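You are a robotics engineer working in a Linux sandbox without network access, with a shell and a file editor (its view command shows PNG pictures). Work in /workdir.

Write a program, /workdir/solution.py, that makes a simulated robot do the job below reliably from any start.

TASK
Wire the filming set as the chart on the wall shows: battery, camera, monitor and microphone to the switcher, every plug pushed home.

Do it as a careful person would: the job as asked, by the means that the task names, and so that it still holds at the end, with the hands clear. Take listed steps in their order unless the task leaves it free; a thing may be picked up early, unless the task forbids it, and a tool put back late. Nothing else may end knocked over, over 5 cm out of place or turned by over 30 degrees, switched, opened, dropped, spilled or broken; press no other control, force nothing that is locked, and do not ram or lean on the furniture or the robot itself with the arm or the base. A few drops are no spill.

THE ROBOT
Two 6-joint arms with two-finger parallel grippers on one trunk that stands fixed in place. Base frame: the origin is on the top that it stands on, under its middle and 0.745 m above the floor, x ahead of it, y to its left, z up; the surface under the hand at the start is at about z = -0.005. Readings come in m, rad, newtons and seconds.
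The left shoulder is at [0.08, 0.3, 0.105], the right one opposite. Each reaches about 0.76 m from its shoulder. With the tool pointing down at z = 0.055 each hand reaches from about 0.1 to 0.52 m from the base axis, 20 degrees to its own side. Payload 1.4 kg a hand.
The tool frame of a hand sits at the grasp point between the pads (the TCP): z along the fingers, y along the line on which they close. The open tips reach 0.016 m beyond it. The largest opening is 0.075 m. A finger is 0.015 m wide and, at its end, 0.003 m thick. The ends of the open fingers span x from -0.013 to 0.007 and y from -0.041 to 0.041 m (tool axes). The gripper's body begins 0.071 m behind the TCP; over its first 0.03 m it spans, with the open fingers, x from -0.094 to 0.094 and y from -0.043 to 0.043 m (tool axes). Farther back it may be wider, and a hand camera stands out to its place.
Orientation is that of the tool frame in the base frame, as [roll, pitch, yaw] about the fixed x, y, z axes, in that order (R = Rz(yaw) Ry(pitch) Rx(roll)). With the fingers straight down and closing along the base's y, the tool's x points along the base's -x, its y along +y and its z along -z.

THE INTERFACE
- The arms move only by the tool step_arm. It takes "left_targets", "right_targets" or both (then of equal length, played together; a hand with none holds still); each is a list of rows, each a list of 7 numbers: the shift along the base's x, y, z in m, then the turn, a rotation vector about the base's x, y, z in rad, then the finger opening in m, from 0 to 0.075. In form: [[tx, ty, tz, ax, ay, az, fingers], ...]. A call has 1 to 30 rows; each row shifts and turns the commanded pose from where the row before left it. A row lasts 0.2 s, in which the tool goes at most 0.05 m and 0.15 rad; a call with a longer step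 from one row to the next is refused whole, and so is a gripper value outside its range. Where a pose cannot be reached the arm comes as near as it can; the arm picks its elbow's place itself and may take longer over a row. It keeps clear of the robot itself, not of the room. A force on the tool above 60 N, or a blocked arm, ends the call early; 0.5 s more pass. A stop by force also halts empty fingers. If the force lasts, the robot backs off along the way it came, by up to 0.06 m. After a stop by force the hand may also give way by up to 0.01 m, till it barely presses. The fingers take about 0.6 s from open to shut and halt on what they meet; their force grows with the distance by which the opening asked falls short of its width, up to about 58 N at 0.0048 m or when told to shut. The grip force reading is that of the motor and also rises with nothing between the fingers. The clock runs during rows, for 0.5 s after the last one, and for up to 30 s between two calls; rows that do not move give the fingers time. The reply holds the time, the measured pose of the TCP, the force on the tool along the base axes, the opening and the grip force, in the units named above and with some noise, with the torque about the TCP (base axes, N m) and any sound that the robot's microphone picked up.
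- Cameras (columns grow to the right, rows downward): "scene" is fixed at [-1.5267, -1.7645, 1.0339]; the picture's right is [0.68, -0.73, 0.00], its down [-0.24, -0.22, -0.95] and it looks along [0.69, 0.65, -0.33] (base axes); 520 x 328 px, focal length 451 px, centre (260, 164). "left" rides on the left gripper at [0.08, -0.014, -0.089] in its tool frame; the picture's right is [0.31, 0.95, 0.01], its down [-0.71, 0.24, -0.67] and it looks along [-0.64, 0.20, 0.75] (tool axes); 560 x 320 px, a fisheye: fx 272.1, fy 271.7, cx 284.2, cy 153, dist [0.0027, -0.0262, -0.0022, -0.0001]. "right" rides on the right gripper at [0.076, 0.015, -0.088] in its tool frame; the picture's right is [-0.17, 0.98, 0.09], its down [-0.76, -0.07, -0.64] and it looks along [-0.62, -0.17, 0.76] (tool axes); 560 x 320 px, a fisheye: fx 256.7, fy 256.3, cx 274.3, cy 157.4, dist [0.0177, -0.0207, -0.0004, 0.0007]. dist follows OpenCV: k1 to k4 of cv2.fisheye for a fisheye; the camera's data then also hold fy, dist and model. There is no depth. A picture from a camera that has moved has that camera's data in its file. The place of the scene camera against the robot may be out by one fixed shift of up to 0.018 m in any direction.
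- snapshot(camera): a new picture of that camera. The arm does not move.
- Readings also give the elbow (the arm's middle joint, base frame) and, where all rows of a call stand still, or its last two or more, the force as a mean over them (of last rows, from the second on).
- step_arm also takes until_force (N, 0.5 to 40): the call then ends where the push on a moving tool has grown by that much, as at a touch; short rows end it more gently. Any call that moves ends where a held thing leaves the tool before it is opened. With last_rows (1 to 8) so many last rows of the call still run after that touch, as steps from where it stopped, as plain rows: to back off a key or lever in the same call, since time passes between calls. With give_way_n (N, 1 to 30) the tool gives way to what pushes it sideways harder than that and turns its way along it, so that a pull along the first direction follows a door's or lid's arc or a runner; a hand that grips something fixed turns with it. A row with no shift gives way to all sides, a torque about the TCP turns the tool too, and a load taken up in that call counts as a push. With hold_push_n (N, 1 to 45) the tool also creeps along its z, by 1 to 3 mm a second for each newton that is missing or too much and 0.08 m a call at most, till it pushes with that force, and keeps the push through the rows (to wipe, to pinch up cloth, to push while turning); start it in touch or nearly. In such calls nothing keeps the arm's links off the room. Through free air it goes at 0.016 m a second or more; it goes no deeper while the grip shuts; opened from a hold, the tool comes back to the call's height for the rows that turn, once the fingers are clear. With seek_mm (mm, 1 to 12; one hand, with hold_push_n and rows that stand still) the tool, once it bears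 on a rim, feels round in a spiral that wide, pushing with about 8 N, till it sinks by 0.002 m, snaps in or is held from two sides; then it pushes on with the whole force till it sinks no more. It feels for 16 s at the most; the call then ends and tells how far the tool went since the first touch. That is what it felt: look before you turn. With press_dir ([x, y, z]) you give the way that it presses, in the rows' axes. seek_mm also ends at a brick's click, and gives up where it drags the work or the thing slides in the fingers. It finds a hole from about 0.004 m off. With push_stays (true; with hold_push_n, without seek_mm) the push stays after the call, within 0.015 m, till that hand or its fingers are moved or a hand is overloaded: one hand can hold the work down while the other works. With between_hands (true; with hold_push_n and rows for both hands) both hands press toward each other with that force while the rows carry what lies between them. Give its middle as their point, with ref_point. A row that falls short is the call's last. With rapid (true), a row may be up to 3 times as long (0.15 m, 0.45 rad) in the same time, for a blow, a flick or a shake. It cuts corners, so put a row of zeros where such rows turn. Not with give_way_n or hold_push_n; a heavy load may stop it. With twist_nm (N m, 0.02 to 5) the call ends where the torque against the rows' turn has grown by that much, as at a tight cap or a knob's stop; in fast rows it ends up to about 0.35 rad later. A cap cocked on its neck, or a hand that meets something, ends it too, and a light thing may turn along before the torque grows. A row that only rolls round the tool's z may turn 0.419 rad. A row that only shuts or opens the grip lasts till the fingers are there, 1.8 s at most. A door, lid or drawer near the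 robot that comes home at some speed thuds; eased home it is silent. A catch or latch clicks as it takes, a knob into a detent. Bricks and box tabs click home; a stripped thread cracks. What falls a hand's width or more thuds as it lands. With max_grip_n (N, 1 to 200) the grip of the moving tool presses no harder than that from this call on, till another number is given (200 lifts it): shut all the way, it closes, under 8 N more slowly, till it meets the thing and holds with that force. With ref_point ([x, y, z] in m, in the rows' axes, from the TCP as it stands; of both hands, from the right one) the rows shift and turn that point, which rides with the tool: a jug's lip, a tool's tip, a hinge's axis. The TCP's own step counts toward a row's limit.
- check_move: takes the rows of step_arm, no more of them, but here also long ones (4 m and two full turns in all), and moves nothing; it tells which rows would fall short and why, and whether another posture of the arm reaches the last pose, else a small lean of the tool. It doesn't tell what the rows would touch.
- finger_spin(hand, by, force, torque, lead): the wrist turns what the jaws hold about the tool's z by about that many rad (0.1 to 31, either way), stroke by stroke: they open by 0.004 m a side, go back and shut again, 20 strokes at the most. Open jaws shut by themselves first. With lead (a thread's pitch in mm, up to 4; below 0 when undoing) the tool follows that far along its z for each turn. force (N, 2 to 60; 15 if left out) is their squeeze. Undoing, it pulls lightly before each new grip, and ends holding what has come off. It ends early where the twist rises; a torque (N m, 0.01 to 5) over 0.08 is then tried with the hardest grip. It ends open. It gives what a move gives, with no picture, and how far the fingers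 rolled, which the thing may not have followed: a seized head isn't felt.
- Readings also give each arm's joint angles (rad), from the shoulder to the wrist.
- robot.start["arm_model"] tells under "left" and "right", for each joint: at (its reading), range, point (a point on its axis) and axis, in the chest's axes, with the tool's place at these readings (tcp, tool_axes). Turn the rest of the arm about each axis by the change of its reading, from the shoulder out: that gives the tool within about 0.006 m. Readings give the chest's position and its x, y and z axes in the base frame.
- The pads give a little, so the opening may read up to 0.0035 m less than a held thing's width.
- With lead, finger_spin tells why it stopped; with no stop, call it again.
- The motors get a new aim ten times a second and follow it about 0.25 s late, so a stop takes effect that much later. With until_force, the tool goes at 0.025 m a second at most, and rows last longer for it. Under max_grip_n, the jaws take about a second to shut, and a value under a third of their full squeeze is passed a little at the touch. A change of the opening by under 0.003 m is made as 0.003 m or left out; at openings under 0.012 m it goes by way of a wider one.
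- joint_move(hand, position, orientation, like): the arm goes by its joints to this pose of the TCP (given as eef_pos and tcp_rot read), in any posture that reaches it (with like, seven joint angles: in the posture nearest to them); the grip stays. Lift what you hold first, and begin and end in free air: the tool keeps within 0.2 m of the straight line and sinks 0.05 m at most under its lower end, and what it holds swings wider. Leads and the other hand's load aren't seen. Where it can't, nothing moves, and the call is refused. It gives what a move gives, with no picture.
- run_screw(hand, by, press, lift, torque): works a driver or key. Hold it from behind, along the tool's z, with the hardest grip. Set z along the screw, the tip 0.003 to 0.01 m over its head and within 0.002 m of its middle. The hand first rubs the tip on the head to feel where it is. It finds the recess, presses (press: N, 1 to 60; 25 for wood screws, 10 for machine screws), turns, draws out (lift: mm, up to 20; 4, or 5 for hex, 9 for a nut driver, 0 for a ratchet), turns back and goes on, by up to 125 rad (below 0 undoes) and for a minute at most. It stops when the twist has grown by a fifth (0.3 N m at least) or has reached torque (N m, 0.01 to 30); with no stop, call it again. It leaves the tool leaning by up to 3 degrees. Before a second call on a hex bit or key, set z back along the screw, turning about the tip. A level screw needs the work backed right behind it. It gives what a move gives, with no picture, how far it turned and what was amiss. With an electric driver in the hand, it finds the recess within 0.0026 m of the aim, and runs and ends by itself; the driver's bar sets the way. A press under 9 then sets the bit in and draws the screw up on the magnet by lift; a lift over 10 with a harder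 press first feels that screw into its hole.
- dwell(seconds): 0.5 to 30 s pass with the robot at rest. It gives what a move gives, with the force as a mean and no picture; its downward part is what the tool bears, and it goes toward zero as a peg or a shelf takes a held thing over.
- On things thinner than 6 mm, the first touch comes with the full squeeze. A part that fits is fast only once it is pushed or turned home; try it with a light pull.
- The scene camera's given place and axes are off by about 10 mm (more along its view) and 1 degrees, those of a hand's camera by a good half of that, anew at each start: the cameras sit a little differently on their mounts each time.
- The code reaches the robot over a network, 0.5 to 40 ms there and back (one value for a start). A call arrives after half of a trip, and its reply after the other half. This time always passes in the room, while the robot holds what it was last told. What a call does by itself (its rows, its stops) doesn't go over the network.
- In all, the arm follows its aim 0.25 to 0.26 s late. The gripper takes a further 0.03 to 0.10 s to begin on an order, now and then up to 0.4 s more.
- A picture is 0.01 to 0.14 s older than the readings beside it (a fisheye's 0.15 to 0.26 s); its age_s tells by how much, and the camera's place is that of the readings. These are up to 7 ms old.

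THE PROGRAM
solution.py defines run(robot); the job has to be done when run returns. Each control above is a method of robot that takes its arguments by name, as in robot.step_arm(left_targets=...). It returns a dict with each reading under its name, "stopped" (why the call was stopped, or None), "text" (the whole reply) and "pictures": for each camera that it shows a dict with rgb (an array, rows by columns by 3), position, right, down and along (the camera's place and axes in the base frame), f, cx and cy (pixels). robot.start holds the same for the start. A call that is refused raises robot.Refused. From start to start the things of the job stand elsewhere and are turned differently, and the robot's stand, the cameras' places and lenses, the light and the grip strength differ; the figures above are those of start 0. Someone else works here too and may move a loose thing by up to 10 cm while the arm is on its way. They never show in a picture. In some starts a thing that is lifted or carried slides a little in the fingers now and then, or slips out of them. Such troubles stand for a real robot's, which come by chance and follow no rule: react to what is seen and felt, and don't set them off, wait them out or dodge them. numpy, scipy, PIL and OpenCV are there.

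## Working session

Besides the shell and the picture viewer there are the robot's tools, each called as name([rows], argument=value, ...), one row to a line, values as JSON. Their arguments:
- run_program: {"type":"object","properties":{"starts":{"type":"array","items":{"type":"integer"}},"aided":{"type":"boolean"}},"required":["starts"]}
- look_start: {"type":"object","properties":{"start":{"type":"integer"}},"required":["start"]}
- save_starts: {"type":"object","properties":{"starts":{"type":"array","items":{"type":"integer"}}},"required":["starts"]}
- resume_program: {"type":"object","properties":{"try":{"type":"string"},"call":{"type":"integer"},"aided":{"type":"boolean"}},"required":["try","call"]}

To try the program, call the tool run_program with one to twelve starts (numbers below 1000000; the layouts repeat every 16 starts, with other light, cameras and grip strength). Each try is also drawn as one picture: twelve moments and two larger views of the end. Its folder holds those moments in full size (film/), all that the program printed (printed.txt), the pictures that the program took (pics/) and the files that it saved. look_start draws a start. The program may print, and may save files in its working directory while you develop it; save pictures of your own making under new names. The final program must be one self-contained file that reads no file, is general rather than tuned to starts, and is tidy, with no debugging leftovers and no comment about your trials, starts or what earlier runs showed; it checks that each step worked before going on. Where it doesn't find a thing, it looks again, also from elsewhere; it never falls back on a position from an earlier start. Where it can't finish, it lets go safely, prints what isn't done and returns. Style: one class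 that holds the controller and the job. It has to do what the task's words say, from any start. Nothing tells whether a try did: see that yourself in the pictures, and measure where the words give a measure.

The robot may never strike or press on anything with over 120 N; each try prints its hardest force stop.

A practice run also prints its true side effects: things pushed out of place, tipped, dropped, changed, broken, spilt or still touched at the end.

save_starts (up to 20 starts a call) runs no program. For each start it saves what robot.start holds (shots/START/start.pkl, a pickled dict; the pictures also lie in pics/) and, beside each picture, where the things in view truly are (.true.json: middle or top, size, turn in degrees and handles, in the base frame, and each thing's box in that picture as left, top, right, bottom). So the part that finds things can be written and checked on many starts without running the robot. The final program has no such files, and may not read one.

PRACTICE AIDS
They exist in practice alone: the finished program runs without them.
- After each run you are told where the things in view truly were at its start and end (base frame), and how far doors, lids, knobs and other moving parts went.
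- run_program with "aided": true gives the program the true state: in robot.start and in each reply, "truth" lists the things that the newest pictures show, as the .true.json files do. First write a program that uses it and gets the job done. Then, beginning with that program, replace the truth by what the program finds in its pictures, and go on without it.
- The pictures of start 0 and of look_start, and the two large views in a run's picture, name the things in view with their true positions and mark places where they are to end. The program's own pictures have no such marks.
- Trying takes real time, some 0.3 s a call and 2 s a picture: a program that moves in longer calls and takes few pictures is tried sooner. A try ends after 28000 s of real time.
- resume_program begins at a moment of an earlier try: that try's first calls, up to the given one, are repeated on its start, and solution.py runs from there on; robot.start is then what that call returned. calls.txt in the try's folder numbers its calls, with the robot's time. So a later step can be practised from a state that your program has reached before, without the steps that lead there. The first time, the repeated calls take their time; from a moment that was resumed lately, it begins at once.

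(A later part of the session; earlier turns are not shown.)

run_program(starts=[0,2,3,10], aided=true)

```text
start 0: the program ran to its end; ended at 457 s after 189 calls; force stops 0; side effects: none; picture: runs/018_start0/film.png
truly, at the start (base frame, m): yellow plug middle [0.241, 0.281, 0.002], turned -22.0 degrees; yellow plug middle [0.133, -0.167, 0.002], turned 174.0 degrees; red lead middle [0.306, 0.125, -0.002]; red plug middle [0.378, 0.334, 0.001], turned -31.0 degrees; red plug middle [0.228, -0.082, 0.001], turned 159.0 degrees; white lead middle [0.268, -0.071, -0.001]; white plug middle [0.306, 0.147, 0.002], turned -11.0 degrees; white plug middle [0.211, -0.285, 0.002], turned 160.0 degrees; blue lead middle [0.356, 0.002, -0.002]; blue plug middle [0.434, 0.207, 0.001], turned -16.0 degrees; blue plug middle [0.321, -0.215, 0.001], turned 179.0 degrees; battery middle [0.521, 0.34, 0.072], turned -63.0 degrees; monitor middle [0.437, -0.236, 0.095], turned -101.0 degrees; microphone middle [0.372, -0.368, 0.104], turned -115.0 degrees; camera middle [0.519, 0.186, 0.071], turned -96.0 degrees; small fountain tier middle [0.453, 0.43, 0.01], turned -101.0 degrees
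truly, at the end (base frame, m): yellow lead middle [0.171, 0.061, -0.002]; yellow plug middle [0.133, -0.167, 0.002], turned 174.0 degrees; red lead middle [0.306, 0.125, -0.002]; red plug middle [0.228, -0.082, 0.001], turned 159.0 degrees; white lead middle [0.268, -0.071, -0.001]; white plug middle [0.211, -0.285, 0.002], turned 160.0 degrees; blue lead middle [0.356, 0.002, -0.002]; blue plug middle [0.321, -0.215, 0.001], turned 179.0 degrees; microphone middle [0.372, -0.368, 0.104], turned -115.0 degrees; monitor middle [0.437, -0.236, 0.095], turned -101.0 degrees; large fountain tier middle [0.367, 0.617, 0.013], turned -118.0 degrees; battery middle [0.521, 0.34, 0.072], turned -63.0 degrees; camera middle [0.519, 0.186, 0.071], turned -96.0 degrees
Not plugged in: battery, 12 V
Not plugged in: switcher, 12 V
Not plugged in: camera, VIDEO
Not plugged in: switcher, IN 2
Not plugged in: monitor, VIDEO
Not plugged in: switcher, OUT
Not plugged in: microphone, SOUND
Not plugged in: switcher, MIC

start 2: the program ran to its end; ended at 962 s after 547 calls; force stops 2, the hardest at 60 N; side effects: none; picture: runs/018_start2/film.png
truly, at the start (base frame, m): yellow lead middle [0.177, -0.106, 0.001]; yellow plug middle [0.153, 0.122, 0.005], turned 17.0 degrees; yellow plug middle [0.163, -0.335, 0.005], turned 179.0 degrees; red lead middle [0.19, 0.092, 0.002]; red plug middle [0.162, 0.304, 0.004], turned 14.0 degrees; red plug middle [0.235, -0.112, 0.005], turned -142.0 degrees; white lead middle [0.355, 0.07, 0.002]; white plug middle [0.243, 0.248, 0.005], turned 56.0 degrees; white plug middle [0.39, -0.143, 0.005], turned -176.0 degrees; blue lead middle [0.331, 0.07, 0.001]; blue plug middle [0.299, 0.283, 0.004], turned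 23.0 degrees; blue plug middle [0.296, -0.141, 0.004], turned 171.0 degrees; battery middle [0.438, 0.36, 0.071], turned -106.0 degrees; monitor middle [0.475, -0.222, 0.094], turned -90.0 degrees; camera middle [0.454, 0.21, 0.07], turned -83.0 degrees; microphone middle [0.422, -0.374, 0.102], turned -97.0 degrees
truly, at the end (base frame, m): yellow lead middle [0.268, -0.23, 0.022]; yellow plug middle [0.399, -0.099, 0.039], turned -67.0 degrees; yellow plug middle [0.355, -0.366, 0.039], turned -97.0 degrees; red lead middle [0.189, 0.084, 0.001]; red plug middle [0.163, 0.3, 0.004], turned 6.0 degrees; red plug middle [0.207, -0.135, 0.004], turned -168.0 degrees; white lead middle [0.258, -0.062, 0.017]; white plug middle [0.325, 0.046, 0.038], turned -67.0 degrees; white plug middle [0.395, -0.117, 0.006], turned -117.0 degrees; blue lead middle [0.276, -0.151, 0.018]; blue plug middle [0.401, -0.222, 0.038], turned -89.0 degrees; blue plug middle [0.373, -0.066, 0.038], turned -67.0 degrees; small fountain tier middle [0.318, 0.437, 0.013], turned -57.0 degrees; microphone middle [0.423, -0.374, 0.102], turned -97.0 degrees; battery middle [0.438, 0.36, 0.071], turned -106.0 degrees; large fountain tier middle [0.258, 0.67, 0.016], turned -128.0 degrees
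Not plugged in: battery, 12 V
Not plugged in: camera, VIDEO
Not plugged in: switcher, IN 2

start 3: the program ran to its end; ended at 848 s after 415 calls; force stops 2, the hardest at 74 N; side effects: none; picture: runs/018_start3/film.png
truly, at the start (base frame, m): yellow lead middle [0.238, 0.065, -0.006]; yellow plug middle [0.207, 0.288, -0.002], turned 32.0 degrees; yellow plug middle [0.232, -0.166, -0.002], turned 180.0 degrees; red lead middle [0.258, 0.171, -0.006]; red plug middle [0.254, 0.392, -0.002], turned 1.0 degrees; red plug middle [0.262, -0.05, -0.002], turned -179.0 degrees; white lead middle [0.334, -0.067, -0.006]; white plug middle [0.311, 0.15, -0.002], turned 21.0 degrees; white plug middle [0.311, -0.286, -0.002], turned 174.0 degrees; blue lead middle [0.377, 0.032, -0.006]; blue plug middle [0.359, 0.251, -0.002], turned 3.0 degrees; blue plug middle [0.396, -0.188, -0.002], turned -173.0 degrees; camera middle [0.471, 0.242, 0.065], turned -87.0 degrees; monitor middle [0.498, -0.175, 0.089], turned -86.0 degrees; microphone middle [0.464, -0.351, 0.097], turned -82.0 degrees; battery middle [0.4, 0.395, 0.066], turned -103.0 degrees
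truly, at the end (base frame, m): yellow lead middle [0.168, 0.117, 0.006]; yellow plug middle [0.21, 0.327, -0.002], turned -13.0 degrees; yellow plug middle [0.268, -0.054, 0.039], turned -109.0 degrees; red lead middle [0.26, 0.123, 0.004]; red plug middle [0.396, 0.236, 0.033], turned -88.0 degrees; red plug middle [0.253, -0.081, -0.002], turned -164.0 degrees; white lead middle [0.331, -0.068, -0.006]; white plug middle [0.313, 0.151, -0.002], turned 16.0 degrees; white plug middle [0.31, -0.287, -0.002], turned 174.0 degrees; blue lead middle [0.361, -0.016, -0.006]; blue plug middle [0.359, 0.206, -0.002], turned 0.0 degrees; blue plug middle [0.376, -0.236, -0.002], turned -172.0 degrees; battery middle [0.4, 0.395, 0.066], turned -103.0 degrees; microphone middle [0.464, -0.351, 0.097], turned -82.0 degrees; fountain crown middle [0.422, 0.511, 0.005], turned -96.0 degrees; camera middle [0.473, 0.241, 0.065], turned -86.0 degrees
Not plugged in: battery, 12 V
Not plugged in: switcher, 12 V
Not plugged in: switcher, IN 2
Not plugged in: monitor, VIDEO
Not plugged in: switcher, OUT
Not plugged in: microphone, SOUND
Not plugged in: switcher, MIC

start 10: the program ran to its end; ended at 468 s after 242 calls; force stops 0; side effects: none; picture: runs/018_start10/film.png
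truly, at the start (base frame, m): yellow lead middle [0.181, 0.126, -0.001]; yellow plug middle [0.212, 0.352, 0.003], turned -2.0 degrees; yellow plug middle [0.189, -0.102, 0.003], turned 174.0 degrees; red lead middle [0.187, -0.01, 0.001]; red plug middle [0.261, 0.141, 0.002], turned -77.0 degrees; red plug middle [0.21, -0.221, 0.002], turned -176.0 degrees; white lead middle [0.331, -0.076, -0.001]; white plug middle [0.371, 0.141, 0.003], turned -9.0 degrees; white plug middle [0.269, -0.286, 0.003], turned 164.0 degrees; blue lead middle [0.299, 0.097, -0.001]; blue plug middle [0.304, 0.316, 0.002], turned -21.0 degrees; blue plug middle [0.301, -0.124, 0.002], turned 177.0 degrees; battery middle [0.449, 0.377, 0.07], turned -71.0 degrees; camera middle [0.472, 0.198, 0.069], turned -97.0 degrees; microphone middle [0.416, -0.408, 0.101], turned -130.0 degrees; monitor middle [0.449, -0.231, 0.093], turned -94.0 degrees
truly, at the end (base frame, m): yellow lead middle [0.181, 0.126, -0.001]; yellow plug middle [0.211, 0.351, 0.003], turned -2.0 degrees; yellow plug middle [0.188, -0.102, 0.003], turned 174.0 degrees; red lead middle [0.189, -0.006, 0.001]; red plug middle [0.246, 0.177, 0.002], turned -57.0 degrees; red plug middle [0.21, -0.222, 0.002], turned -175.0 degrees; white lead middle [0.331, -0.076, -0.001]; white plug middle [0.371, 0.141, 0.003], turned -9.0 degrees; white plug middle [0.269, -0.286, 0.003], turned 164.0 degrees; blue lead middle [0.244, 0.069, 0.009]; blue plug middle [0.276, 0.245, 0.003], turned -51.0 degrees; blue plug middle [0.386, -0.027, 0.037], turned -93.0 degrees; microphone middle [0.416, -0.408, 0.101], turned -130.0 degrees; small fountain tier middle [0.391, 0.479, 0.011], turned -58.0 degrees; battery middle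 [0.449, 0.377, 0.07], turned -71.0 degrees; large fountain tier middle [0.301, 0.627, 0.014], turned -99.0 degrees
Not plugged in: battery, 12 V
Not plugged in: switcher, 12 V
Not plugged in: camera, VIDEO
Not plugged in: switcher, IN 2
Not plugged in: monitor, VIDEO
Not plugged in: microphone, SOUND
Not plugged in: switcher, MIC
```

```bash
cd /workdir; wc -l src/*.py dev/*.py; cat src/a_head.py
```

```text
   143 src/a_head.py
   240 src/b_motion.py
   250 src/c_faces.py
   127 src/d_leads.py
   179 src/e_pick.py
   116 src/f_insert.py
    98 src/h_job.py
     4 src/z_main.py
    85 dev/base.py
    19 dev/e1.py
    27 dev/e10.py
    12 dev/e11.py
    14 dev/e12.py
    19 dev/e2.py
    11 dev/e3.py
    18 dev/e4.py
    24 dev/e5.py
    13 dev/e6.py
    22 dev/e7.py
    11 dev/e8.py
    27 dev/e9.py
    15 dev/ed.py
   100 dev/faces.py
    35 dev/feas.py
    50 dev/geo.py
    30 dev/lay.py
    18 dev/mont.py
    31 dev/off.py
    70 dev/phys.py
     6 dev/show.py
    24 dev/t1.py
    10 dev/t10.py
    11 dev/t11.py
    33 dev/t12.py
    30 dev/t13.py
    38 dev/t2.py
    18 dev/t3.py
    11 dev/t4.py
    11 dev/t5.py
    12 dev/t6.py
    12 dev/t7.py
    47 dev/t8.py
     9 dev/t9.py
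    81 dev/wrap.py
    39 dev/wrap0.py
  2200 total
"""Wire the filming set: battery, camera, monitor and microphone to the switcher."""
from collections import Counter
from types import SimpleNamespace as Record

import cv2
import numpy as np
from scipy.spatial.transform import Rotation

UP = np.array([0.0, 0.0, 1.0])
SIDE = {'left': 1, 'right': -1}
OTHER = {'left': 'right', 'right': 'left'}

# The arms. A hand's position is that of its toe: the rear corner of the fingertips.
AXES = np.array([[0, 0, 1], [0, 1, 0], [0, 1, 0], [0, 1, 0], [-1, 0, 0], [0, 0, 1]], float)
TOE = np.array([0.0065, 0.0, 0.014])
LINKS = np.array([[0.02, 0, 0], [0, 0, 0.264], [-0.06, 0, 0.245], [0, 0, 0.0741], [0, 0, 0],
                  TOE + [0.0442, 0, 0.1662]])
LOWEST = np.array([-2.583, -1.536, 0.035, -1.536, -1.536, -2.059])
HIGHEST = np.array([2.583, 2.059, 3.054, 1.536, 1.536, 2.059])
STIFFNESS = np.array([170.0, 260.0, 260.0, 14.0, 14.0, 6.0])
# An arm's errors: six joint zeros, the camera's turn and shift on its mount, three sags, the foot's shift.
NO_ERROR = np.zeros(18)
USUAL_ERROR = np.r_[np.zeros(12), 0.037, -0.04, 0.14, 0.002, 0, 0.003]
ERROR_SPREAD = np.r_[0.012, 0.012, 0.014, 0.04, 0.03, 0.035, [0.007] * 3, [0.005] * 3, 0.015, 0.04, 0.07, 0.003, 0.003, 0.004]
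# The readings are about right in the middle of an arm's reach, so its foot makes up for the joint zeros.
FOOT_PER_ZERO = np.array([[0, -0.015, 0.24, 0.254, 0, 0], [-0.29, 0, 0, 0, -0.18, -0.05], [0, 0.27, 0.21, -0.05, 0, 0]])
WIDE = 0.075
# A fingertip's corners, from the toe: the toe, its outside, up the back, the front corner, up the front.
FINGERTIP = np.array([[0, 0, 0], [0, 2, 0], [0, 5.5, -22], [-13, 0, 0], [-22, 0, -12]]) / 1000
# Balls that cover a finger and the rest of the hand: x, y, z in the tool frame, radius (mm).
FINGER_BALLS = np.array([[5, 1.5, 13.5, 2.5], [-5, 1.5, 13.5, 2.5], [3, 3, -2, 4], [-17, 3, -2, 4],
                         [1, 6, -20, 6], [-29, 6, -20, 6], [-41, 8, -34, 8], [-4, 12, -50, 12],
                         [-30, 12, -46, 12], [-53, 11, -48, 11], [-68, 11, -59, 11]]) / 1000
HAND_BALLS = np.array([[-5, 35, -76, 16], [-5, -35, -76, 16], [-66, 35, -76, 16], [-66, -35, -76, 16],
                       [-36, 35, -76, 16], [-36, -35, -76, 16], [-76, 0, -98, 20], [-44, 0, -110, 34],
                       [25, 0, -105, 16], [55, 0, -102, 16]]) / 1000

# The gear, in mm at nominal size. Blocks: from and to behind the face, half width, height.
SOCKET_HEIGHT = 0.041
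GEAR = {
    'switcher': Record(width=254, name_size=11.7, blocks=[(0, 122, 127, 79)],
                       sockets=[(-103.5, 'power', '12 V', 11.7), (-62.1, 'video', 'IN 1', 11.7),
                                (-20.7, 'video', 'IN 2', 11.7), (20.7, 'video', 'OUT', 11.7),
                                (62.1, 'sound', 'MIC', 11.7), (103.5, 'sound', 'PHONES', 7.9)]),
    'battery': Record(width=80, name_size=11.7, blocks=[(0, 122, 40, 118), (20, 102, 8, 148)],
                      sockets=[(0, 'power', '12 V', 11.7)]),
    'camera': Record(width=94, name_size=11.7, blocks=[(0, 122, 47, 68), (0, 20, 20, 129), (20, 110, 42, 146)],
                     sockets=[(0, 'video', 'VIDEO', 10.7)]),
    'monitor': Record(width=100, name_size=11.7, blocks=[(0, 122, 50, 68), (35, 95, 78, 194)],
                      sockets=[(0, 'video', 'VIDEO', 10.7)]),
    'microphone': Record(width=80, name_size=9.5, blocks=[(0, 122, 40, 68), (20, 110, 20, 210)],
                         sockets=[(0, 'sound', 'SOUND', 9.1)]),
}
LETTER_WIDTH = dict.fromkeys('ABCDHNRU', 0.722) | dict.fromkeys('EPSVY', 0.667) | {
    'I': 0.278, 'M': 0.833, 'O': 0.778, 'T': 0.611, 'W': 0.944, '1': 0.556, '2': 0.556, ' ': 0.278}
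DOTS = 8  # per mm, in the drawings of the faces

# The leads, in mm at nominal size: half sizes of a plug's body, the length of its metal tip, and the mix
# of red, green and blue that brings out its colour.
LEADS = {
    'white': Record(kind='power', half=(13.5, 6.65, 6.65), tip=8.5, tint=(0.33, 0.33, 0.33)),
    'red': Record(kind='video', half=(13.5, 9.85, 6.2), tip=9, tint=(1.6, -2.1, 0.5)),
    'blue': Record(kind='video', half=(13.5, 9.85, 6.2), tip=9, tint=(-0.9, -0.9, 1.8)),
    'yellow': Record(kind='sound', half=(13.5, 6.65, 6.65), tip=28.5, tint=(-0.3, 2.0, -1.7)),
}
GRIP_POINT = np.array([-0.0085, 0.0, -0.005])  # the toe on a held plug, from the middle of its body
TILTS = np.radians([37, 43, 32])
SEAT_SPREAD = np.array([0.003, 0.0005, 0.0015, 0.015, 0.07, 0.01])  # shifts, yaw, rise and roll of a held plug
CORD_REACH = 0.35
PROBES = [(0, 0), (0, 1.5), (0, -1.5), (1.5, 0), (-1.5, 0)]  # mm to the left and up

# Poses of the left hand for looking: x, y, z, yaw, tilt. The right hand takes their mirror images.
SURVEY = [(0.2, 0.3, 0.17, 5, 38), (0.19, 0.26, 0.16, -15, 8), (0.2, 0.1, 0.17, -35, 12),
          (0.22, 0.12, 0.13, 15, 38), (0.23, 0.03, 0.13, -30, 40)]
LOOKOUTS = [(0.22, 0.1, 0.12, -15, 0), (0.22, 0.16, 0.12, -60, 0), (0.22, 0.2, 0.12, 20, -5),
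            (0.22, 0.34, 0.12, -60, 8), (0.24, 0.34, 0.12, 65, 0)]
PARKED = (0.16, 0.38, 0.22, 35, 35)
# Close views for the calibration: which piece, counted from the hand's side; yaw, tilt, roll, height.
CLOSE_UPS = [(2, 0, 35, 25, 0.05), (2, 40, 25, -10, 0.06), (2, -50, 45, -20, 0.03), (1, 0, 30, -25, 0.05),
             (1, 30, 45, 10, 0.04), (0, 0, 35, 0, 0.05), (0, -30, 25, 20, 0.05)]


def turn(vector):
    """The rotation matrices of rotation vectors."""
    return Rotation.from_rotvec(vector).as_matrix()


def turn_between(first, second):
    """The rotation vectors, in the base frame, that take one orientation to another."""
    return Rotation.from_matrix(second @ np.swapaxes(first, -1, -2)).as_rotvec()


def ahead(yaw):
    return np.stack([np.cos(yaw), np.sin(yaw), 0.0 * yaw], -1)


def heading(yaw, rise=0.0, roll=0.0):
    """Axes (ahead, left, up) that head along yaw, rolled about that way and then raised."""
    return turn(np.multiply.outer(yaw, UP)) @ turn(np.multiply.outer(roll, [1, 0, 0])) @ turn(np.multiply.outer(rise, [0, -1, 0]))


def attitude(yaw, tilt, roll=0.0):
    """The orientation of a hand that heads along yaw with its fingers leaning forward by tilt."""
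    return heading(yaw, tilt, roll) @ np.diag([-1.0, 1.0, -1.0])


def length(vectors):
    return np.linalg.norm(vectors, axis=-1)


def circle(count):
    angles = np.arange(count) * 2 * np.pi / count
    return np.stack([np.cos(angles), np.sin(angles)], -1)


def grid(*values):
    """All combinations of these values, one to a row."""
    return np.stack(np.meshgrid(*values, indexing='ij'), -1).reshape(-1, len(values))


def climb(score, start, spread, rounds=7, count=300):
    """Random search for the best score, narrowing round the best trials. Returns the score and its place."""
    random = np.random.default_rng(0)
    trials = start + spread * random.uniform(-1, 1, (3 * count, len(spread)))
    for _ in range(rounds):
        scores = score(trials)
        best = trials[np.argsort(-scores)[:20]]
        steps = best[random.integers(20, size=count)] - best[random.integers(20, size=count)]
        trials = np.vstack([best, best[random.integers(8, size=count)] + steps * random.random((count, 1))])
    return scores.max(), best[0]


def fit(misses, start, prior, spread, tolerances):
    """Gauss-Newton fit near a prior. In each round, misses beyond that round's tolerance count less."""
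    x = np.array(start, float)
    for tolerance in tolerances:
        miss = misses(x)
        slopes = np.array([misses(x + step) - miss for step in np.diag(spread) * 1e-3]) * 1e3
        weighted = slopes / (1 + (miss / tolerance) ** 2)
        x -= spread * np.linalg.solve(weighted @ slopes.T + np.eye(len(x)), weighted @ miss + (x - prior) / spread)
    return x
```

```bash
cd /workdir; cat src/b_motion.py
```

```text
class Wirer:
    """Finds the gear and the leads with the hand cameras and plugs the leads in, one end at a time."""

    def __init__(self, robot):
        self.robot = robot
        self.reading = robot.start
        self.sounds = []
        self.error = {hand: NO_ERROR for hand in SIDE}
        self.grip = {hand: min(0.075, robot.start[hand + '_opening']) for hand in SIDE}
        self.aim = {hand: self.motors(hand) for hand in SIDE}
        self.table, self.scale = -0.005, 1.0
        self.gear = {}
        self.seated = {}
        self.held = None
        self.toes = []
        self.mounts = {hand: self.mount(hand) for hand in SIDE}
        self.drawings = {name: self.draw_face(name) for name in GEAR}

    # ---------------------------------------------------------------- kinematics

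    def foot(self, hand, error):
        error = self.error[hand] if error is None else error
        return [0.06, 0.3 * SIDE[hand], 0.105] + FOOT_PER_ZERO @ error[:6] + error[15:]

    def chain(self, hand, joints, error=None):
        """Toe position, tool orientation, and the joints' points and axes, for one posture or many."""
        point = self.foot(hand, error) + np.zeros(joints.shape[:-1] + (1,))
        frame, points, axes = np.eye(3), [], []
        for i in range(6):
            frame = frame @ turn(joints[..., i, None] * AXES[i])
            points.append(point)
            axes.append(frame @ AXES[i])
            point = point + frame @ LINKS[i]
        return point, frame, np.stack(points, -2), np.stack(axes, -2)

    def posture(self, hand, toe, frame, error=None):
        """The joint angles for one pose or many; NaN where a pose is too far away."""
        wrist = toe - frame @ LINKS[5] - self.foot(hand, error)
        q1 = np.arctan2(wrist[..., 1], wrist[..., 0])
        local = turn(-q1[..., None] * UP) @ frame
        pitch = np.arctan2(local[..., 0, 2], local[..., 2, 2]) % (2 * np.pi)
        out = length(wrist[..., :2]) - LINKS[0, 0] - LINKS[3, 2] * np.sin(pitch)
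        high = wrist[..., 2] - LINKS[3, 2] * np.cos(pitch)
        upper, fore = length(LINKS[1]), length(LINKS[2])
        cosine = (out ** 2 + high ** 2 - upper ** 2 - fore ** 2) / (2 * upper * fore)
        bend = np.arccos(np.where(np.abs(cosine) <= 1, cosine, np.nan))
        q2 = np.arctan2(out, high) - np.arctan2(fore * np.sin(bend), upper + fore * np.cos(bend))
        q3 = bend - np.arctan2(LINKS[2, 0], LINKS[2, 2])
        return np.stack([q1, q2, q3, pitch - q2 - q3, np.arcsin(np.clip(local[..., 1, 2], -1, 1)),
                         np.arctan2(local[..., 1, 0], local[..., 1, 1])], -1)

    def offsets(self, hand, joints, error=None):
        """By how much the joints truly differ from the motors' readings: zero errors and sag."""
        error = self.error[hand] if error is None else error
        _, frame, points, axes = self.chain(hand, joints)
        weight = points[..., 5:, :] + 0.05 * frame[..., None, :, 2]
        lever = np.sum(np.cross(weight - points, -UP) * axes, -1)
        return error[:6] + lever * np.r_[0, error[12], error[12], error[13], error[14], 0]

    def motors(self, hand):
        frame = Rotation.from_euler('xyz', self.reading[hand + '_tcp_rot']).as_matrix()
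        return self.posture(hand, self.reading[hand + '_eef_pos'] + frame @ TOE, frame, NO_ERROR)

    def joints(self, hand):
        motors = self.motors(hand)
        return motors + self.offsets(hand, motors)

    def pose(self, hand):
        return self.chain(hand, self.joints(hand))[:2]

    def leeway(self, hand, joints):
        """How far (rad) postures stay from the joints' ends and from a stretched elbow."""
        motors = joints - self.error[hand][:6]
        room = np.minimum(np.minimum(motors - LOWEST, HIGHEST - motors).min(-1), motors[..., 2] - 0.45)
        return np.nan_to_num(room, nan=-1.0)

    # ---------------------------------------------------------------- keeping clear

    def balls(self, hand, joints, opening):
        """Centres and radii of balls that cover the hand and the forearm."""
        toe, frame, points, axes = self.chain(hand, joints)
        finger = FINGER_BALLS + [0, opening / 2, 0, 0]
        own = np.vstack([finger, finger * [1, -1, 1, 1], HAND_BALLS, [0.088, -0.017 * SIDE[hand], -0.099, 0.016]])
        elbow, wrist, knuckle = points[..., 2, :], points[..., 3, :], points[..., 4, :]
        arm = [knuckle, knuckle + 0.05 * axes[..., 4, :]] + [wrist + t * (elbow - wrist) for t in np.linspace(0, 1, 5)]
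        centres = toe[..., None, :] + (own[:, :3] - TOE) @ np.swapaxes(frame, -1, -2)
        return np.concatenate([centres, np.stack(arm, -2)], -2), np.r_[own[:, 3], [0.04] * 2, [0.05] * 5]

    def blocks(self, names):
        """Upright boxes round pieces of gear: middle, half sizes and yaw."""
        boxes = []
        for name in names:
            place = self.gear[name]
            for front, back, half, top in np.array(GEAR[name].blocks) * self.scale / 1000:
                middle = np.r_[place[:2], self.table + top / 2] + ahead(place[3]) * (front + back) / 2
                boxes.append([*middle, (back - front) / 2, half, top / 2, place[3]])
        return boxes

    def obstacles(self, but=None):
        boxes = [[0, 0, 0.04, 0.045, 0.045, 0.06, 0], [-0.01, 0, 0.3, 0.025, 0.025, 0.3, 0]]
        for side in SIDE.values():
            boxes += [[0.06, 0.3 * side, 0, 0.038, 0.1, 0.02, 0], [0.068, 0.3 * side, 0.07, 0.044, 0.042, 0.08, 0]]
        for name, label in self.seated:
            yaw = self.gear[name][3]
            boxes.append([*(self.socket(name, label) - 0.02 * ahead(yaw)), 0.02, 0.01, 0.007, yaw])
        return np.array(boxes + self.blocks(name for name in self.gear if name != but))

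    @staticmethod
    def distances(points, boxes):
        """The distances from points to boxes; the last axis runs over the boxes."""
        d = points[..., None, :] - boxes[:, :3]
        cos, sin = np.cos(boxes[:, 6]), np.sin(boxes[:, 6])
        out = np.abs(np.stack([d[..., 0] * cos + d[..., 1] * sin, d[..., 1] * cos - d[..., 0] * sin, d[..., 2]], -1))
        out -= boxes[:, 3:6]
        return length(np.maximum(out, 0)) + np.minimum(out.max(-1), 0)

    def clearance(self, hand, joints, opening, but=None, other_arm=True):
        """The gap between the arm in these postures and the gear, the seated plugs and the robot."""
        centres, radii = self.balls(hand, joints, opening)
        gap = (self.distances(centres, self.obstacles(but)).min(-1) - radii).min(-1)
        if other_arm:
            others, sizes = self.balls(OTHER[hand], self.joints(OTHER[hand]), self.grip[OTHER[hand]])
            gap = np.minimum(gap, (length(centres[..., None, :] - others) - sizes - radii[:, None]).min((-1, -2)) - 0.02)
        return gap

    # ---------------------------------------------------------------- moving

    def drive(self, hand, path, still=0, **options):
        """Send the motors through these angles, from where they were last told to be."""
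        toes, frames, _, _ = self.chain(hand, np.vstack([self.aim[hand], *path]))
        tcps = toes - frames @ TOE
        steps = [[*(tcps[i + 1] - tcps[i]), *turn_between(frames[i], frames[i + 1])] for i in range(len(path))]
        rows = [[*map(float, step), float(self.grip[hand])] for step in steps + [[0] * 6] * still]
        for first in range(0, len(rows), 30):
            self.reading = self.robot.step_arm(**{hand + '_targets': rows[first:first + 30]}, **options)
            self.sounds.append(str(self.reading.get('heard', '')))
            if self.reading['stopped']:
                self.aim[hand] = self.motors(hand)
                return False
        if len(path):
            self.aim[hand] = path[-1]
        return True

    def follow(self, hand, path, still=0, **options):
        """Move through free air along true joint angles."""
        self.aim[hand] = self.motors(hand)
        motors = path - self.offsets(hand, path - self.error[hand][:6])
        return self.drive(hand, np.clip(motors, LOWEST + 0.01, HIGHEST - 0.01), still, **options)

    def straight(self, hand, start, goal, step):
        """The postures on the toe's straight line between two postures, without the first."""
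        (toe, end), (frame, last), _, _ = self.chain(hand, np.array([start, goal]))
        spin = turn_between(frame, last)
        count = int(max(length(end - toe) / step, length(spin) / 0.12)) + 1
        share = np.arange(1, count + 1)[:, None] / count
        return self.posture(hand, toe + share * (end - toe), turn(share * spin) @ frame)

    def swing(self, hand, start, goal, step):
        """The postures between two postures as the joints turn evenly, without the first."""
        toes, frames, _, _ = self.chain(hand, np.linspace(start, goal, 11))
        count = int(10 * max(length(np.diff(toes, axis=0)).max() / step,
                             length(turn_between(frames[:-1], frames[1:])).max() / 0.12)) + 1
        return np.linspace(start, goal, count + 1)[1:]

    def route(self, hand, goal, step, tether=None):
        """A clear path to a posture, high above the leads. A tether (point, radius) keeps it within a cord's reach."""
        start, opening = self.joints(hand), max(self.grip[hand], self.reading[hand + '_opening'])
        ends = np.array([start, goal])
        toes, frames, _, _ = self.chain(hand, ends)
        end_gaps = self.clearance(hand, ends, opening)
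        end_room = min(0.03, self.leeway(hand, ends).min() - 0.005)
        if end_gaps[1] < -0.002 and self.clearance(hand, goal, self.grip[hand]) < -0.002:
            return None

        def clear(path):
            if self.leeway(hand, path).min() < end_room or np.abs(np.diff(path, axis=0)).max(initial=0) > 0.5:
                return False
            way = self.chain(hand, path)[0]
            if tether and length(way - tether[0]).max() > max(tether[1], length(toes - tether[0]).max() + 0.005):
                return False
            spans = length((way[:, None] - toes)[..., :2])
            centres, radii = self.balls(hand, path, opening)
            floor = np.minimum(self.table + 0.06, (toes[:, 2] - 0.02 + 0.3 * np.maximum(spans - 0.04, 0)).min(1))
            wanted = np.minimum(0.02, (end_gaps - 0.003 + 0.1 * spans).min(1))
            return np.all((centres[..., 2] - radii).min(1) > floor) and np.all(self.clearance(hand, path, opening) > wanted)

        lift = np.clip(self.table + 0.1 - toes[:, 2:], 0, 0.5 * length(toes[1, :2] - toes[0, :2]))
        raised = self.posture(hand, toes + lift * (0.5 * UP - 0.6 * frames[..., 2]), frames)
        raised = np.where(self.leeway(hand, raised)[:, None] > end_room, raised, ends)
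        random = np.random.default_rng(0)
        for attempt in range(400):
            spread, leg = 0.1 + attempt / 600, self.swing if attempt else self.straight
            stops = [start, raised[0], raised[1], goal]
            if attempt > 1:
                stops[1:3] = [start + (goal - start) * share + random.normal([0, -spread, 0, 0, 0, 0], spread)
                              for share in ([0.5], [0.1, 0.9])[attempt % 2]]
            if clear(path := np.vstack([leg(hand, a, b, step) for a, b in zip(stops, stops[1:])])):
                return path
        return None

    def travel(self, hand, toe, frame, step=0.04, tether=None, still=1):
        """Go to a pose round whatever is in the way. Tells whether the hand got there."""
        goal = self.posture(hand, np.asarray(toe, float), frame)
        path = self.route(hand, goal, step, tether) if self.leeway(hand, goal) > 0 else None
        return path is not None and self.follow(hand, path, still) and length(self.pose(hand)[0] - toe) < 0.025

    def shift(self, hand, toe, frame, step=0.02, still=0, **options):
        """Go straight to a pose nearby, as far as the arm reaches. Tells whether the hand got there."""
        goal = self.posture(hand, np.asarray(toe, float), frame)
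        if np.isnan(goal).any():
            return False
        path = self.straight(hand, self.joints(hand), goal, step)
        return not np.isnan(path).any() and self.follow(hand, path, still, **options)

    def settle(self, hand, toe, frame, tolerance=0.0005, tries=5):
        """Correct the hand's pose until the soft joints have truly brought it there."""
        for _ in range(tries):
            if length(self.pose(hand)[0] - toe) < tolerance:
                break
            if not self.shift(hand, toe, frame, still=1):
                return False
        return True

    def room(self, hand, toes, frames, opening, but=None):
        """The gap that the arm has round it in these poses; below zero where it can't take them."""
        joints = self.posture(hand, toes, frames)
        leeway = self.leeway(hand, joints)
        gap = self.clearance(hand, np.nan_to_num(joints), opening, but, other_arm=False)
        return np.minimum(gap, (leeway - 0.01) * 0.2)

    def fingers(self, hand, opening):
        self.grip[hand] = opening
        self.drive(hand, [], still=2)
        return self.reading[hand + '_opening']

    def socket(self, name, label):
        place = self.gear[name]
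        across = next(socket[0] for socket in GEAR[name].sockets if socket[2] == label)
        return place[:3] + ahead(place[3] - np.pi / 2) * across * self.scale / 1000
```

```bash
cd /workdir; cat src/c_faces.py
```

```text
    # ---------------------------------------------------------------- cameras

    @staticmethod
    def camera_axes(picture):
        return Rotation.from_matrix(np.stack([picture['right'], picture['down'], picture['along']], 1)).as_matrix()

    def mount(self, hand):
        """Where a camera is said to sit on its hand."""
        picture, (toe, frame) = self.robot.start['pictures'][hand], self.pose(hand)
        return (picture['position'] - toe) @ frame, frame.T @ self.camera_axes(picture)

    def look(self, hand):
        picture = self.robot.snapshot(camera=hand)['pictures'][hand]
        offset, axes = self.mounts[hand]
        frame = self.camera_axes(picture) @ axes.T
        rgb = cv2.GaussianBlur(np.asarray(picture['rgb'], np.float32), (0, 0), 0.5)
        return Record(hand=hand, rgb=rgb, grey=rgb.min(2), opening=self.reading[hand + '_opening'],
                      motors=self.posture(hand, picture['position'] - frame @ offset, frame, NO_ERROR),
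                      focal=np.array([picture['f'], picture['fy']]), centre=np.array([picture['cx'], picture['cy']]),
                      bend=np.r_[picture['dist'][::-1], 1], marks={}, paints={},
                      other_arm=self.balls(OTHER[hand], self.joints(OTHER[hand]), self.grip[OTHER[hand]]))

    def eye(self, view, error=None):
        """The true place and axes of the camera that took a view."""
        error = self.error[view.hand] if error is None else error
        toe, frame, _, _ = self.chain(view.hand, view.motors + self.offsets(view.hand, view.motors, error), error)
        offset, axes = self.eye_on_hand(view.hand, error)
        return toe + frame @ offset, frame @ axes

    def eye_on_hand(self, hand, error=None):
        error = self.error[hand] if error is None else error
        return self.mounts[hand][0] + error[9:12], turn(error[6:9]) @ self.mounts[hand][1]

    @staticmethod
    def project(view, eye, points):
        local = (points - eye[0]) @ eye[1]
        aside = np.hypot(local[..., 0], local[..., 1]) + 1e-12
        angle = np.arctan2(aside, local[..., 2])
        return view.centre + view.focal * local[..., :2] * (angle * np.polyval(view.bend, angle ** 2) / aside)[..., None]

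    @staticmethod
    def rays(view, eye, pixels):
        flat = (pixels - view.centre) / view.focal
        angle = radius = length(flat) + 1e-12
        for _ in range(8):
            angle = np.minimum(radius / np.polyval(view.bend, angle ** 2), 1.6)
        return np.concatenate([flat * (np.sin(angle) / radius)[..., None], np.cos(angle)[..., None]], -1) @ eye[1].T

    @staticmethod
    def sample(image, pixels):
        rows = pixels.astype(np.float32).reshape(len(pixels), -1, 2)
        return cv2.remap(image, rows, None, cv2.INTER_CUBIC).reshape(pixels.shape[:-1] + image.shape[2:])

    # ---------------------------------------------------------------- finding the gear by its printed faces

    @staticmethod
    def draw_text(sheet, text, x, y, size, ink):
        """Write text centred on (x, y), all in mm. Returns where each letter begins and ends."""
        x -= size * sum(LETTER_WIDTH[letter] for letter in text) / 2
        stroke, spans = 0.135 * size, []
        for letter in text:
            width = LETTER_WIDTH[letter] * size
            if letter != ' ':
                rows, columns = np.nonzero(cv2.putText(np.zeros((200, 200), np.uint8), letter, (20, 170), 0, 5, 255))
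                inner = width - stroke - size * (0.02 if letter in 'AVWYT' else 0.11)
                xs = x + width / 2 + (columns - (columns.min() + columns.max()) / 2) / max(np.ptp(columns), 1) * inner
                ys = y + (rows - (rows.min() + rows.max()) / 2) / np.ptp(rows) * (0.7 * size - stroke)
                for dot in zip(xs * DOTS, ys * DOTS):
                    cv2.circle(sheet, (int(dot[0]), int(dot[1])), int(stroke * DOTS / 2), ink, -1)
                spans.append((x, x + width))
            x += width
        return np.array(spans)

    def draw_face(self, name):
        """A drawing of a face, centred on its row of sockets, and its landmarks: x, y, half width, half height."""
        gear, middle = GEAR[name], GEAR[name].width // 2 + 20
        sheet, marks = np.zeros((100 * DOTS, 2 * middle * DOTS), np.float32), []
        x, y = np.meshgrid((np.arange(sheet.shape[1]) + 0.5) / DOTS - middle, (np.arange(100 * DOTS) + 0.5) / DOTS - 50)
        texts = [(name.upper(), 0, 24.5, gear.name_size, 0.55)]
        for across, kind, label, size in gear.sockets:
            half = 12 if kind == 'video' else 8
            hole = ((np.abs(x - across) < 7.3) & (np.abs(y) < 2.8) if kind == 'video'
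                    else np.hypot(x - across, y) < (3 if kind == 'power' else 3.5))
            sheet[(np.abs(x - across) < half) & (np.abs(y) < 8) & ~hole] = 0.8
            marks.append((across, 0, half + 2.5, 10.5))
            texts.append((label, across, -15.8, size, 1.0))
        for text, across, down, size, ink in texts:
            spans = self.draw_text(sheet, text, middle + across, 50 + down, size, ink) - middle
            marks += [((part[0, 0] + part[-1, 1]) / 2, down, (part[-1, 1] - part[0, 0]) / 2 + 0.5, 0.35 * size + 2)
                      for part in np.array_split(spans, len(spans) // 2)]
        return Record(sheet=cv2.resize(sheet, None, fx=2 / DOTS, fy=2 / DOTS, interpolation=cv2.INTER_AREA),
                      marks=np.array(marks), middle=middle)

    def on_face(self, place, x, y, scale=None):
        """Base points of a face's points, x to the right and y down (mm)."""
        x, y = np.asarray(x)[..., None], np.asarray(y)[..., None]
        return place[:3] + (scale or self.scale) / 1000 * (x * ahead(place[3] - np.pi / 2) - y * UP)

    def match_marks(self, view, eye, name, place, reach):
        """Find a face's landmarks within reach (mm) of where they should be: x, y, column, row, score."""
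        drawing, found, slack = self.drawings[name], [], int(2 * reach)
        x, y = np.meshgrid(np.arange(0.25 - drawing.middle, drawing.middle, 0.5), np.arange(-49.75, 50, 0.5))
        pixels = self.project(view, eye, self.on_face(place, x, y))
        image, mid = self.sample(view.grey, pixels), 2 * drawing.middle
        blur = np.minimum(6, 1 / length(pixels[[100, 101], [mid + 1, mid]] - pixels[100, mid]))
        model = cv2.GaussianBlur(drawing.sheet, (0, 0), sigmaX=blur[0], sigmaY=blur[1])
        for across, down, half_x, half_y in drawing.marks:
            x0, x1 = int(mid + 2 * (across - half_x)), int(mid + 2 * (across + half_x)) + 1
            y0, y1 = int(100 + 2 * (down - half_y)), int(100 + 2 * (down + half_y)) + 1
            score = cv2.matchTemplate(image[y0 - slack:y1 + slack, x0 - slack:x1 + slack], model[y0:y1, x0:x1],
                                      cv2.TM_CCOEFF_NORMED)
            _, best, _, (i, j) = cv2.minMaxLoc(score)
            if best > 0.75 and 0 < min(i, j) and max(i, j) < 2 * slack:
                di, dj = ((b - a) / (2 * (2 * best - a - b) + 1e-9)
                          for a, b in (score[j, [i - 1, i + 1]], score[[j - 1, j + 1], i]))
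                point = self.on_face(place, across + (i + di - slack) / 2, down + (j + dj - slack) / 2)
                found.append([across, down, *self.project(view, eye, point), best])
        return np.reshape(found, (-1, 5))

    def read_face(self, view, name, place):
        """The landmarks of a face that shows about where place puts it, and its place by them; or None."""
        eye = first = self.eye(view)
        to_face = place[:3] - eye[0]
        if (length(to_face) > 0.48 or to_face @ ahead(place[3]) < 0.4 * length(to_face)
                or to_face @ eye[1][:, 2] < 0.4 * length(to_face)):
            return None

        def moved(change):
            spin = turn(change[:3])
            return place[:3] - spin @ to_face + change[3:], spin @ first[1]

        def misses(change):
            return self.project(view, moved(change), self.on_face(place, *marks[:, :2].T)) - marks[:, 2:4]

        change = np.zeros(6)
        for reach in (5, 4, 2.5, 2):
            marks = self.match_marks(view, eye, name, place, reach)
            if len(marks) < 3:
                return None
            change = fit(lambda c: misses(c).ravel() / 0.3, change, 0, np.r_[0.04, 0.04, 0.2, [0.02] * 3], (20, 6, 2, 2))
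            eye = moved(change)
        marks = marks[length(misses(change)) < 1.2]
        if len(marks) < 4 or np.ptp(marks[:, 1]) < 10:
            return None
        return marks, place - np.r_[change[3:], change[2]]

    @staticmethod
    def detail(image):
        """The fine detail of an image, with strong contrasts evened out."""
        image = cv2.GaussianBlur(image, (0, 0), 0.7) - cv2.GaussianBlur(image, (0, 0), 4)
        return image / np.sqrt(cv2.GaussianBlur(image ** 2, (0, 0), 8) + 25)

    def search_faces(self, view, names):
        """Scan upright planes of all bearings and distances for faces. Returns the best guesses for each."""
        eye, models, guesses = self.eye(view), {}, {name: [] for name in names}
        for name in names:
            sheet, mid = cv2.GaussianBlur(self.drawings[name].sheet, (0, 0), 2), 2 * self.drawings[name].middle
            models[name] = self.detail(cv2.resize(sheet[1:199, mid - 99:mid + 99], (66, 66), interpolation=cv2.INTER_AREA))[18:55, 9:57]
        for yaw in np.radians(np.arange(-105, 106, 15)):
            for distance in 0.11 * 1.09 ** np.arange(16):
                half = min(1900 * distance, 1000 * np.sqrt(0.47 ** 2 - distance ** 2))
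                plane = np.r_[(eye[0] + distance * ahead(yaw))[:2], self.table + SOCKET_HEIGHT, yaw]
                xs, ys = np.arange(-half, half, 1.5), np.arange(-62, 73, 1.5)
                xs = xs[np.all(np.abs(self.project(view, eye, self.on_face(plane, xs, 0)) - view.centre) < [280, 190], 1)]
                if len(xs) < 50:
                    continue
                image = self.detail(self.sample(view.grey, self.project(view, eye, self.on_face(plane, *np.meshgrid(xs, ys)))))
                energy = np.sqrt(cv2.matchTemplate(image ** 2 + 0.02, np.ones((37, 48), np.float32), cv2.TM_CCORR))
                for name, model in models.items():
                    scores = cv2.matchTemplate(image, model / np.linalg.norm(model), cv2.TM_CCORR) / energy
                    _, score, _, (i, j) = cv2.minMaxLoc(scores)
                    guesses[name].append([score, *self.on_face(plane, xs[i] + 35.25, ys[j] + 21.75), yaw])
        return {name: [np.array(guess[1:]) for guess in sorted(rows, reverse=True)[:4] if guess[0] > 0.45]
                for name, rows in guesses.items()}

    def discover(self, views, names):
        """Search views for these pieces of gear; a face goes to the piece whose drawing fits it best."""
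        sightings = []
        for view in views:
            for name, guesses in self.search_faces(view, names).items():
                for marks, place in filter(None, (self.read_face(view, name, guess) for guess in guesses)):
                    sightings.append((marks[:, 4].sum() / len(self.drawings[name].marks), name, place))
        found = []
        for quality, name, place in sorted(sightings, key=lambda sighting: -sighting[0]):
            others = self.blocks(other for other in self.gear if other in found or other not in names)
            taken = others and self.distances(place[:3] + 0.05 * ahead(place[3]), np.array(others)).min() < 0.015
            if name not in found and not taken and quality > (0.55 if name == 'switcher' else 0.7):
                self.gear[name] = place
                found.append(name)
        return found

    def find_toes(self, hand, views):
        """The pixels of the open fingers' toes: where the fingertips' edges show in all these views."""
        views = [view for view in views if view.hand == hand]
        slopes = np.array([np.gradient(np.log(view.rgb.mean(2) + 10))[::-1] for view in views])
        toes = []
        for side in (1, -1):
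            corners = self.project(views[0], self.eye_on_hand(hand), (FINGERTIP + [0, WIDE / 2, 0]) * [1, side, 1])
            left, top = corners[0].astype(int) - 60
            score = np.zeros((120, 120), np.float32)
            for a, b in corners[[[0, 1], [1, 2], [0, 3], [3, 4]]] - corners[0]:
                across = np.array([b[1] - a[1], a[0] - b[0]]) / length(b - a)
                edge = np.mean(np.tensordot(across, slopes, (0, 1)) ** 2 / (np.sum(slopes ** 2, 1) + 0.05 ** 2) ** 0.7, 0)
                for point in np.linspace(a, b, int(length(b - a)) + 2):
                    score += cv2.getRectSubPix(edge.astype(np.float32), (120, 120), point + [left + 59.5, top + 59.5])
            best = cv2.minMaxLoc(cv2.resize(score, None, fx=4, fy=4, interpolation=cv2.INTER_CUBIC))[3]
            toes.append((np.array(best) - 1.5) / 4 + [left, top])
        return np.array(toes)

    def calibrate(self, views):
        """Fit the arms' and cameras' errors, the gear's places and the scale to all landmarks in these views."""
        for view in views:
            for name, place in self.gear.items():
                if name not in view.marks and (reading := self.track(view, name, place)):
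                    view.marks[name] = reading[0]
        views, names = [view for view in views if view.marks], list(self.gear)
        places = np.ravel([self.gear[name][[0, 1, 3]] for name in names])

        def unpack(x):
            return (dict(zip(SIDE, x[:36].reshape(2, 18))),
                    {name: np.r_[a, b, x[36], yaw] for name, (a, b, yaw) in zip(names, x[38:].reshape(-1, 3))})

        def misses(x):
            (errors, gear), rows = unpack(x), []
            for view in views:
                eye = self.eye(view, errors[view.hand])
                for name, marks in view.marks.items():
                    rows.append(self.project(view, eye, self.on_face(gear[name], *marks[:, :2].T, x[37])) - marks[:, 2:4])
            for view, toes in self.toes:
                tips = np.array([[0, WIDE / 2, 0], [0, -WIDE / 2, 0]])
                rows.append(self.project(view, self.eye_on_hand(view.hand, errors[view.hand]), tips) - toes)
            return np.concatenate(rows).ravel() / 0.7

        x = fit(misses, np.r_[*self.error.values(), self.table + SOCKET_HEIGHT * self.scale, self.scale, places],
                np.r_[USUAL_ERROR, USUAL_ERROR, 0.036, 1, places],
                np.r_[ERROR_SPREAD, ERROR_SPREAD, 0.01, 0.05, [0.1, 0.1, 1] * len(names)], (100, 20, 5, 2, 1.5, 1.5))
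        self.error, self.gear = unpack(x)
        self.table, self.scale = x[36] - SOCKET_HEIGHT * x[37], x[37]
        return misses(x)

    def track(self, view, name, place):
        """Read a face that stands within a few centimetres of place."""
        eye, drawing = self.eye(view), self.drawings[name]
        xs, ys = np.arange(-drawing.middle - 29.5, drawing.middle + 30), np.arange(-69.5, 70)
        image = self.detail(self.sample(view.grey, self.project(view, eye, self.on_face(place, *np.meshgrid(xs, ys)))))
        model = self.detail(cv2.resize(drawing.sheet, None, fx=0.5, fy=0.5, interpolation=cv2.INTER_AREA))
        i, j = cv2.minMaxLoc(cv2.matchTemplate(image, cv2.GaussianBlur(model, (0, 0), 1)[26:-16, 22:-22], cv2.TM_CCORR))[3]
        reading = self.read_face(view, name, np.r_[self.on_face(place, i - 52, j - 46), place[3]])
        return reading if reading and len(reading[0]) > 0.35 * len(drawing.marks) else None
```

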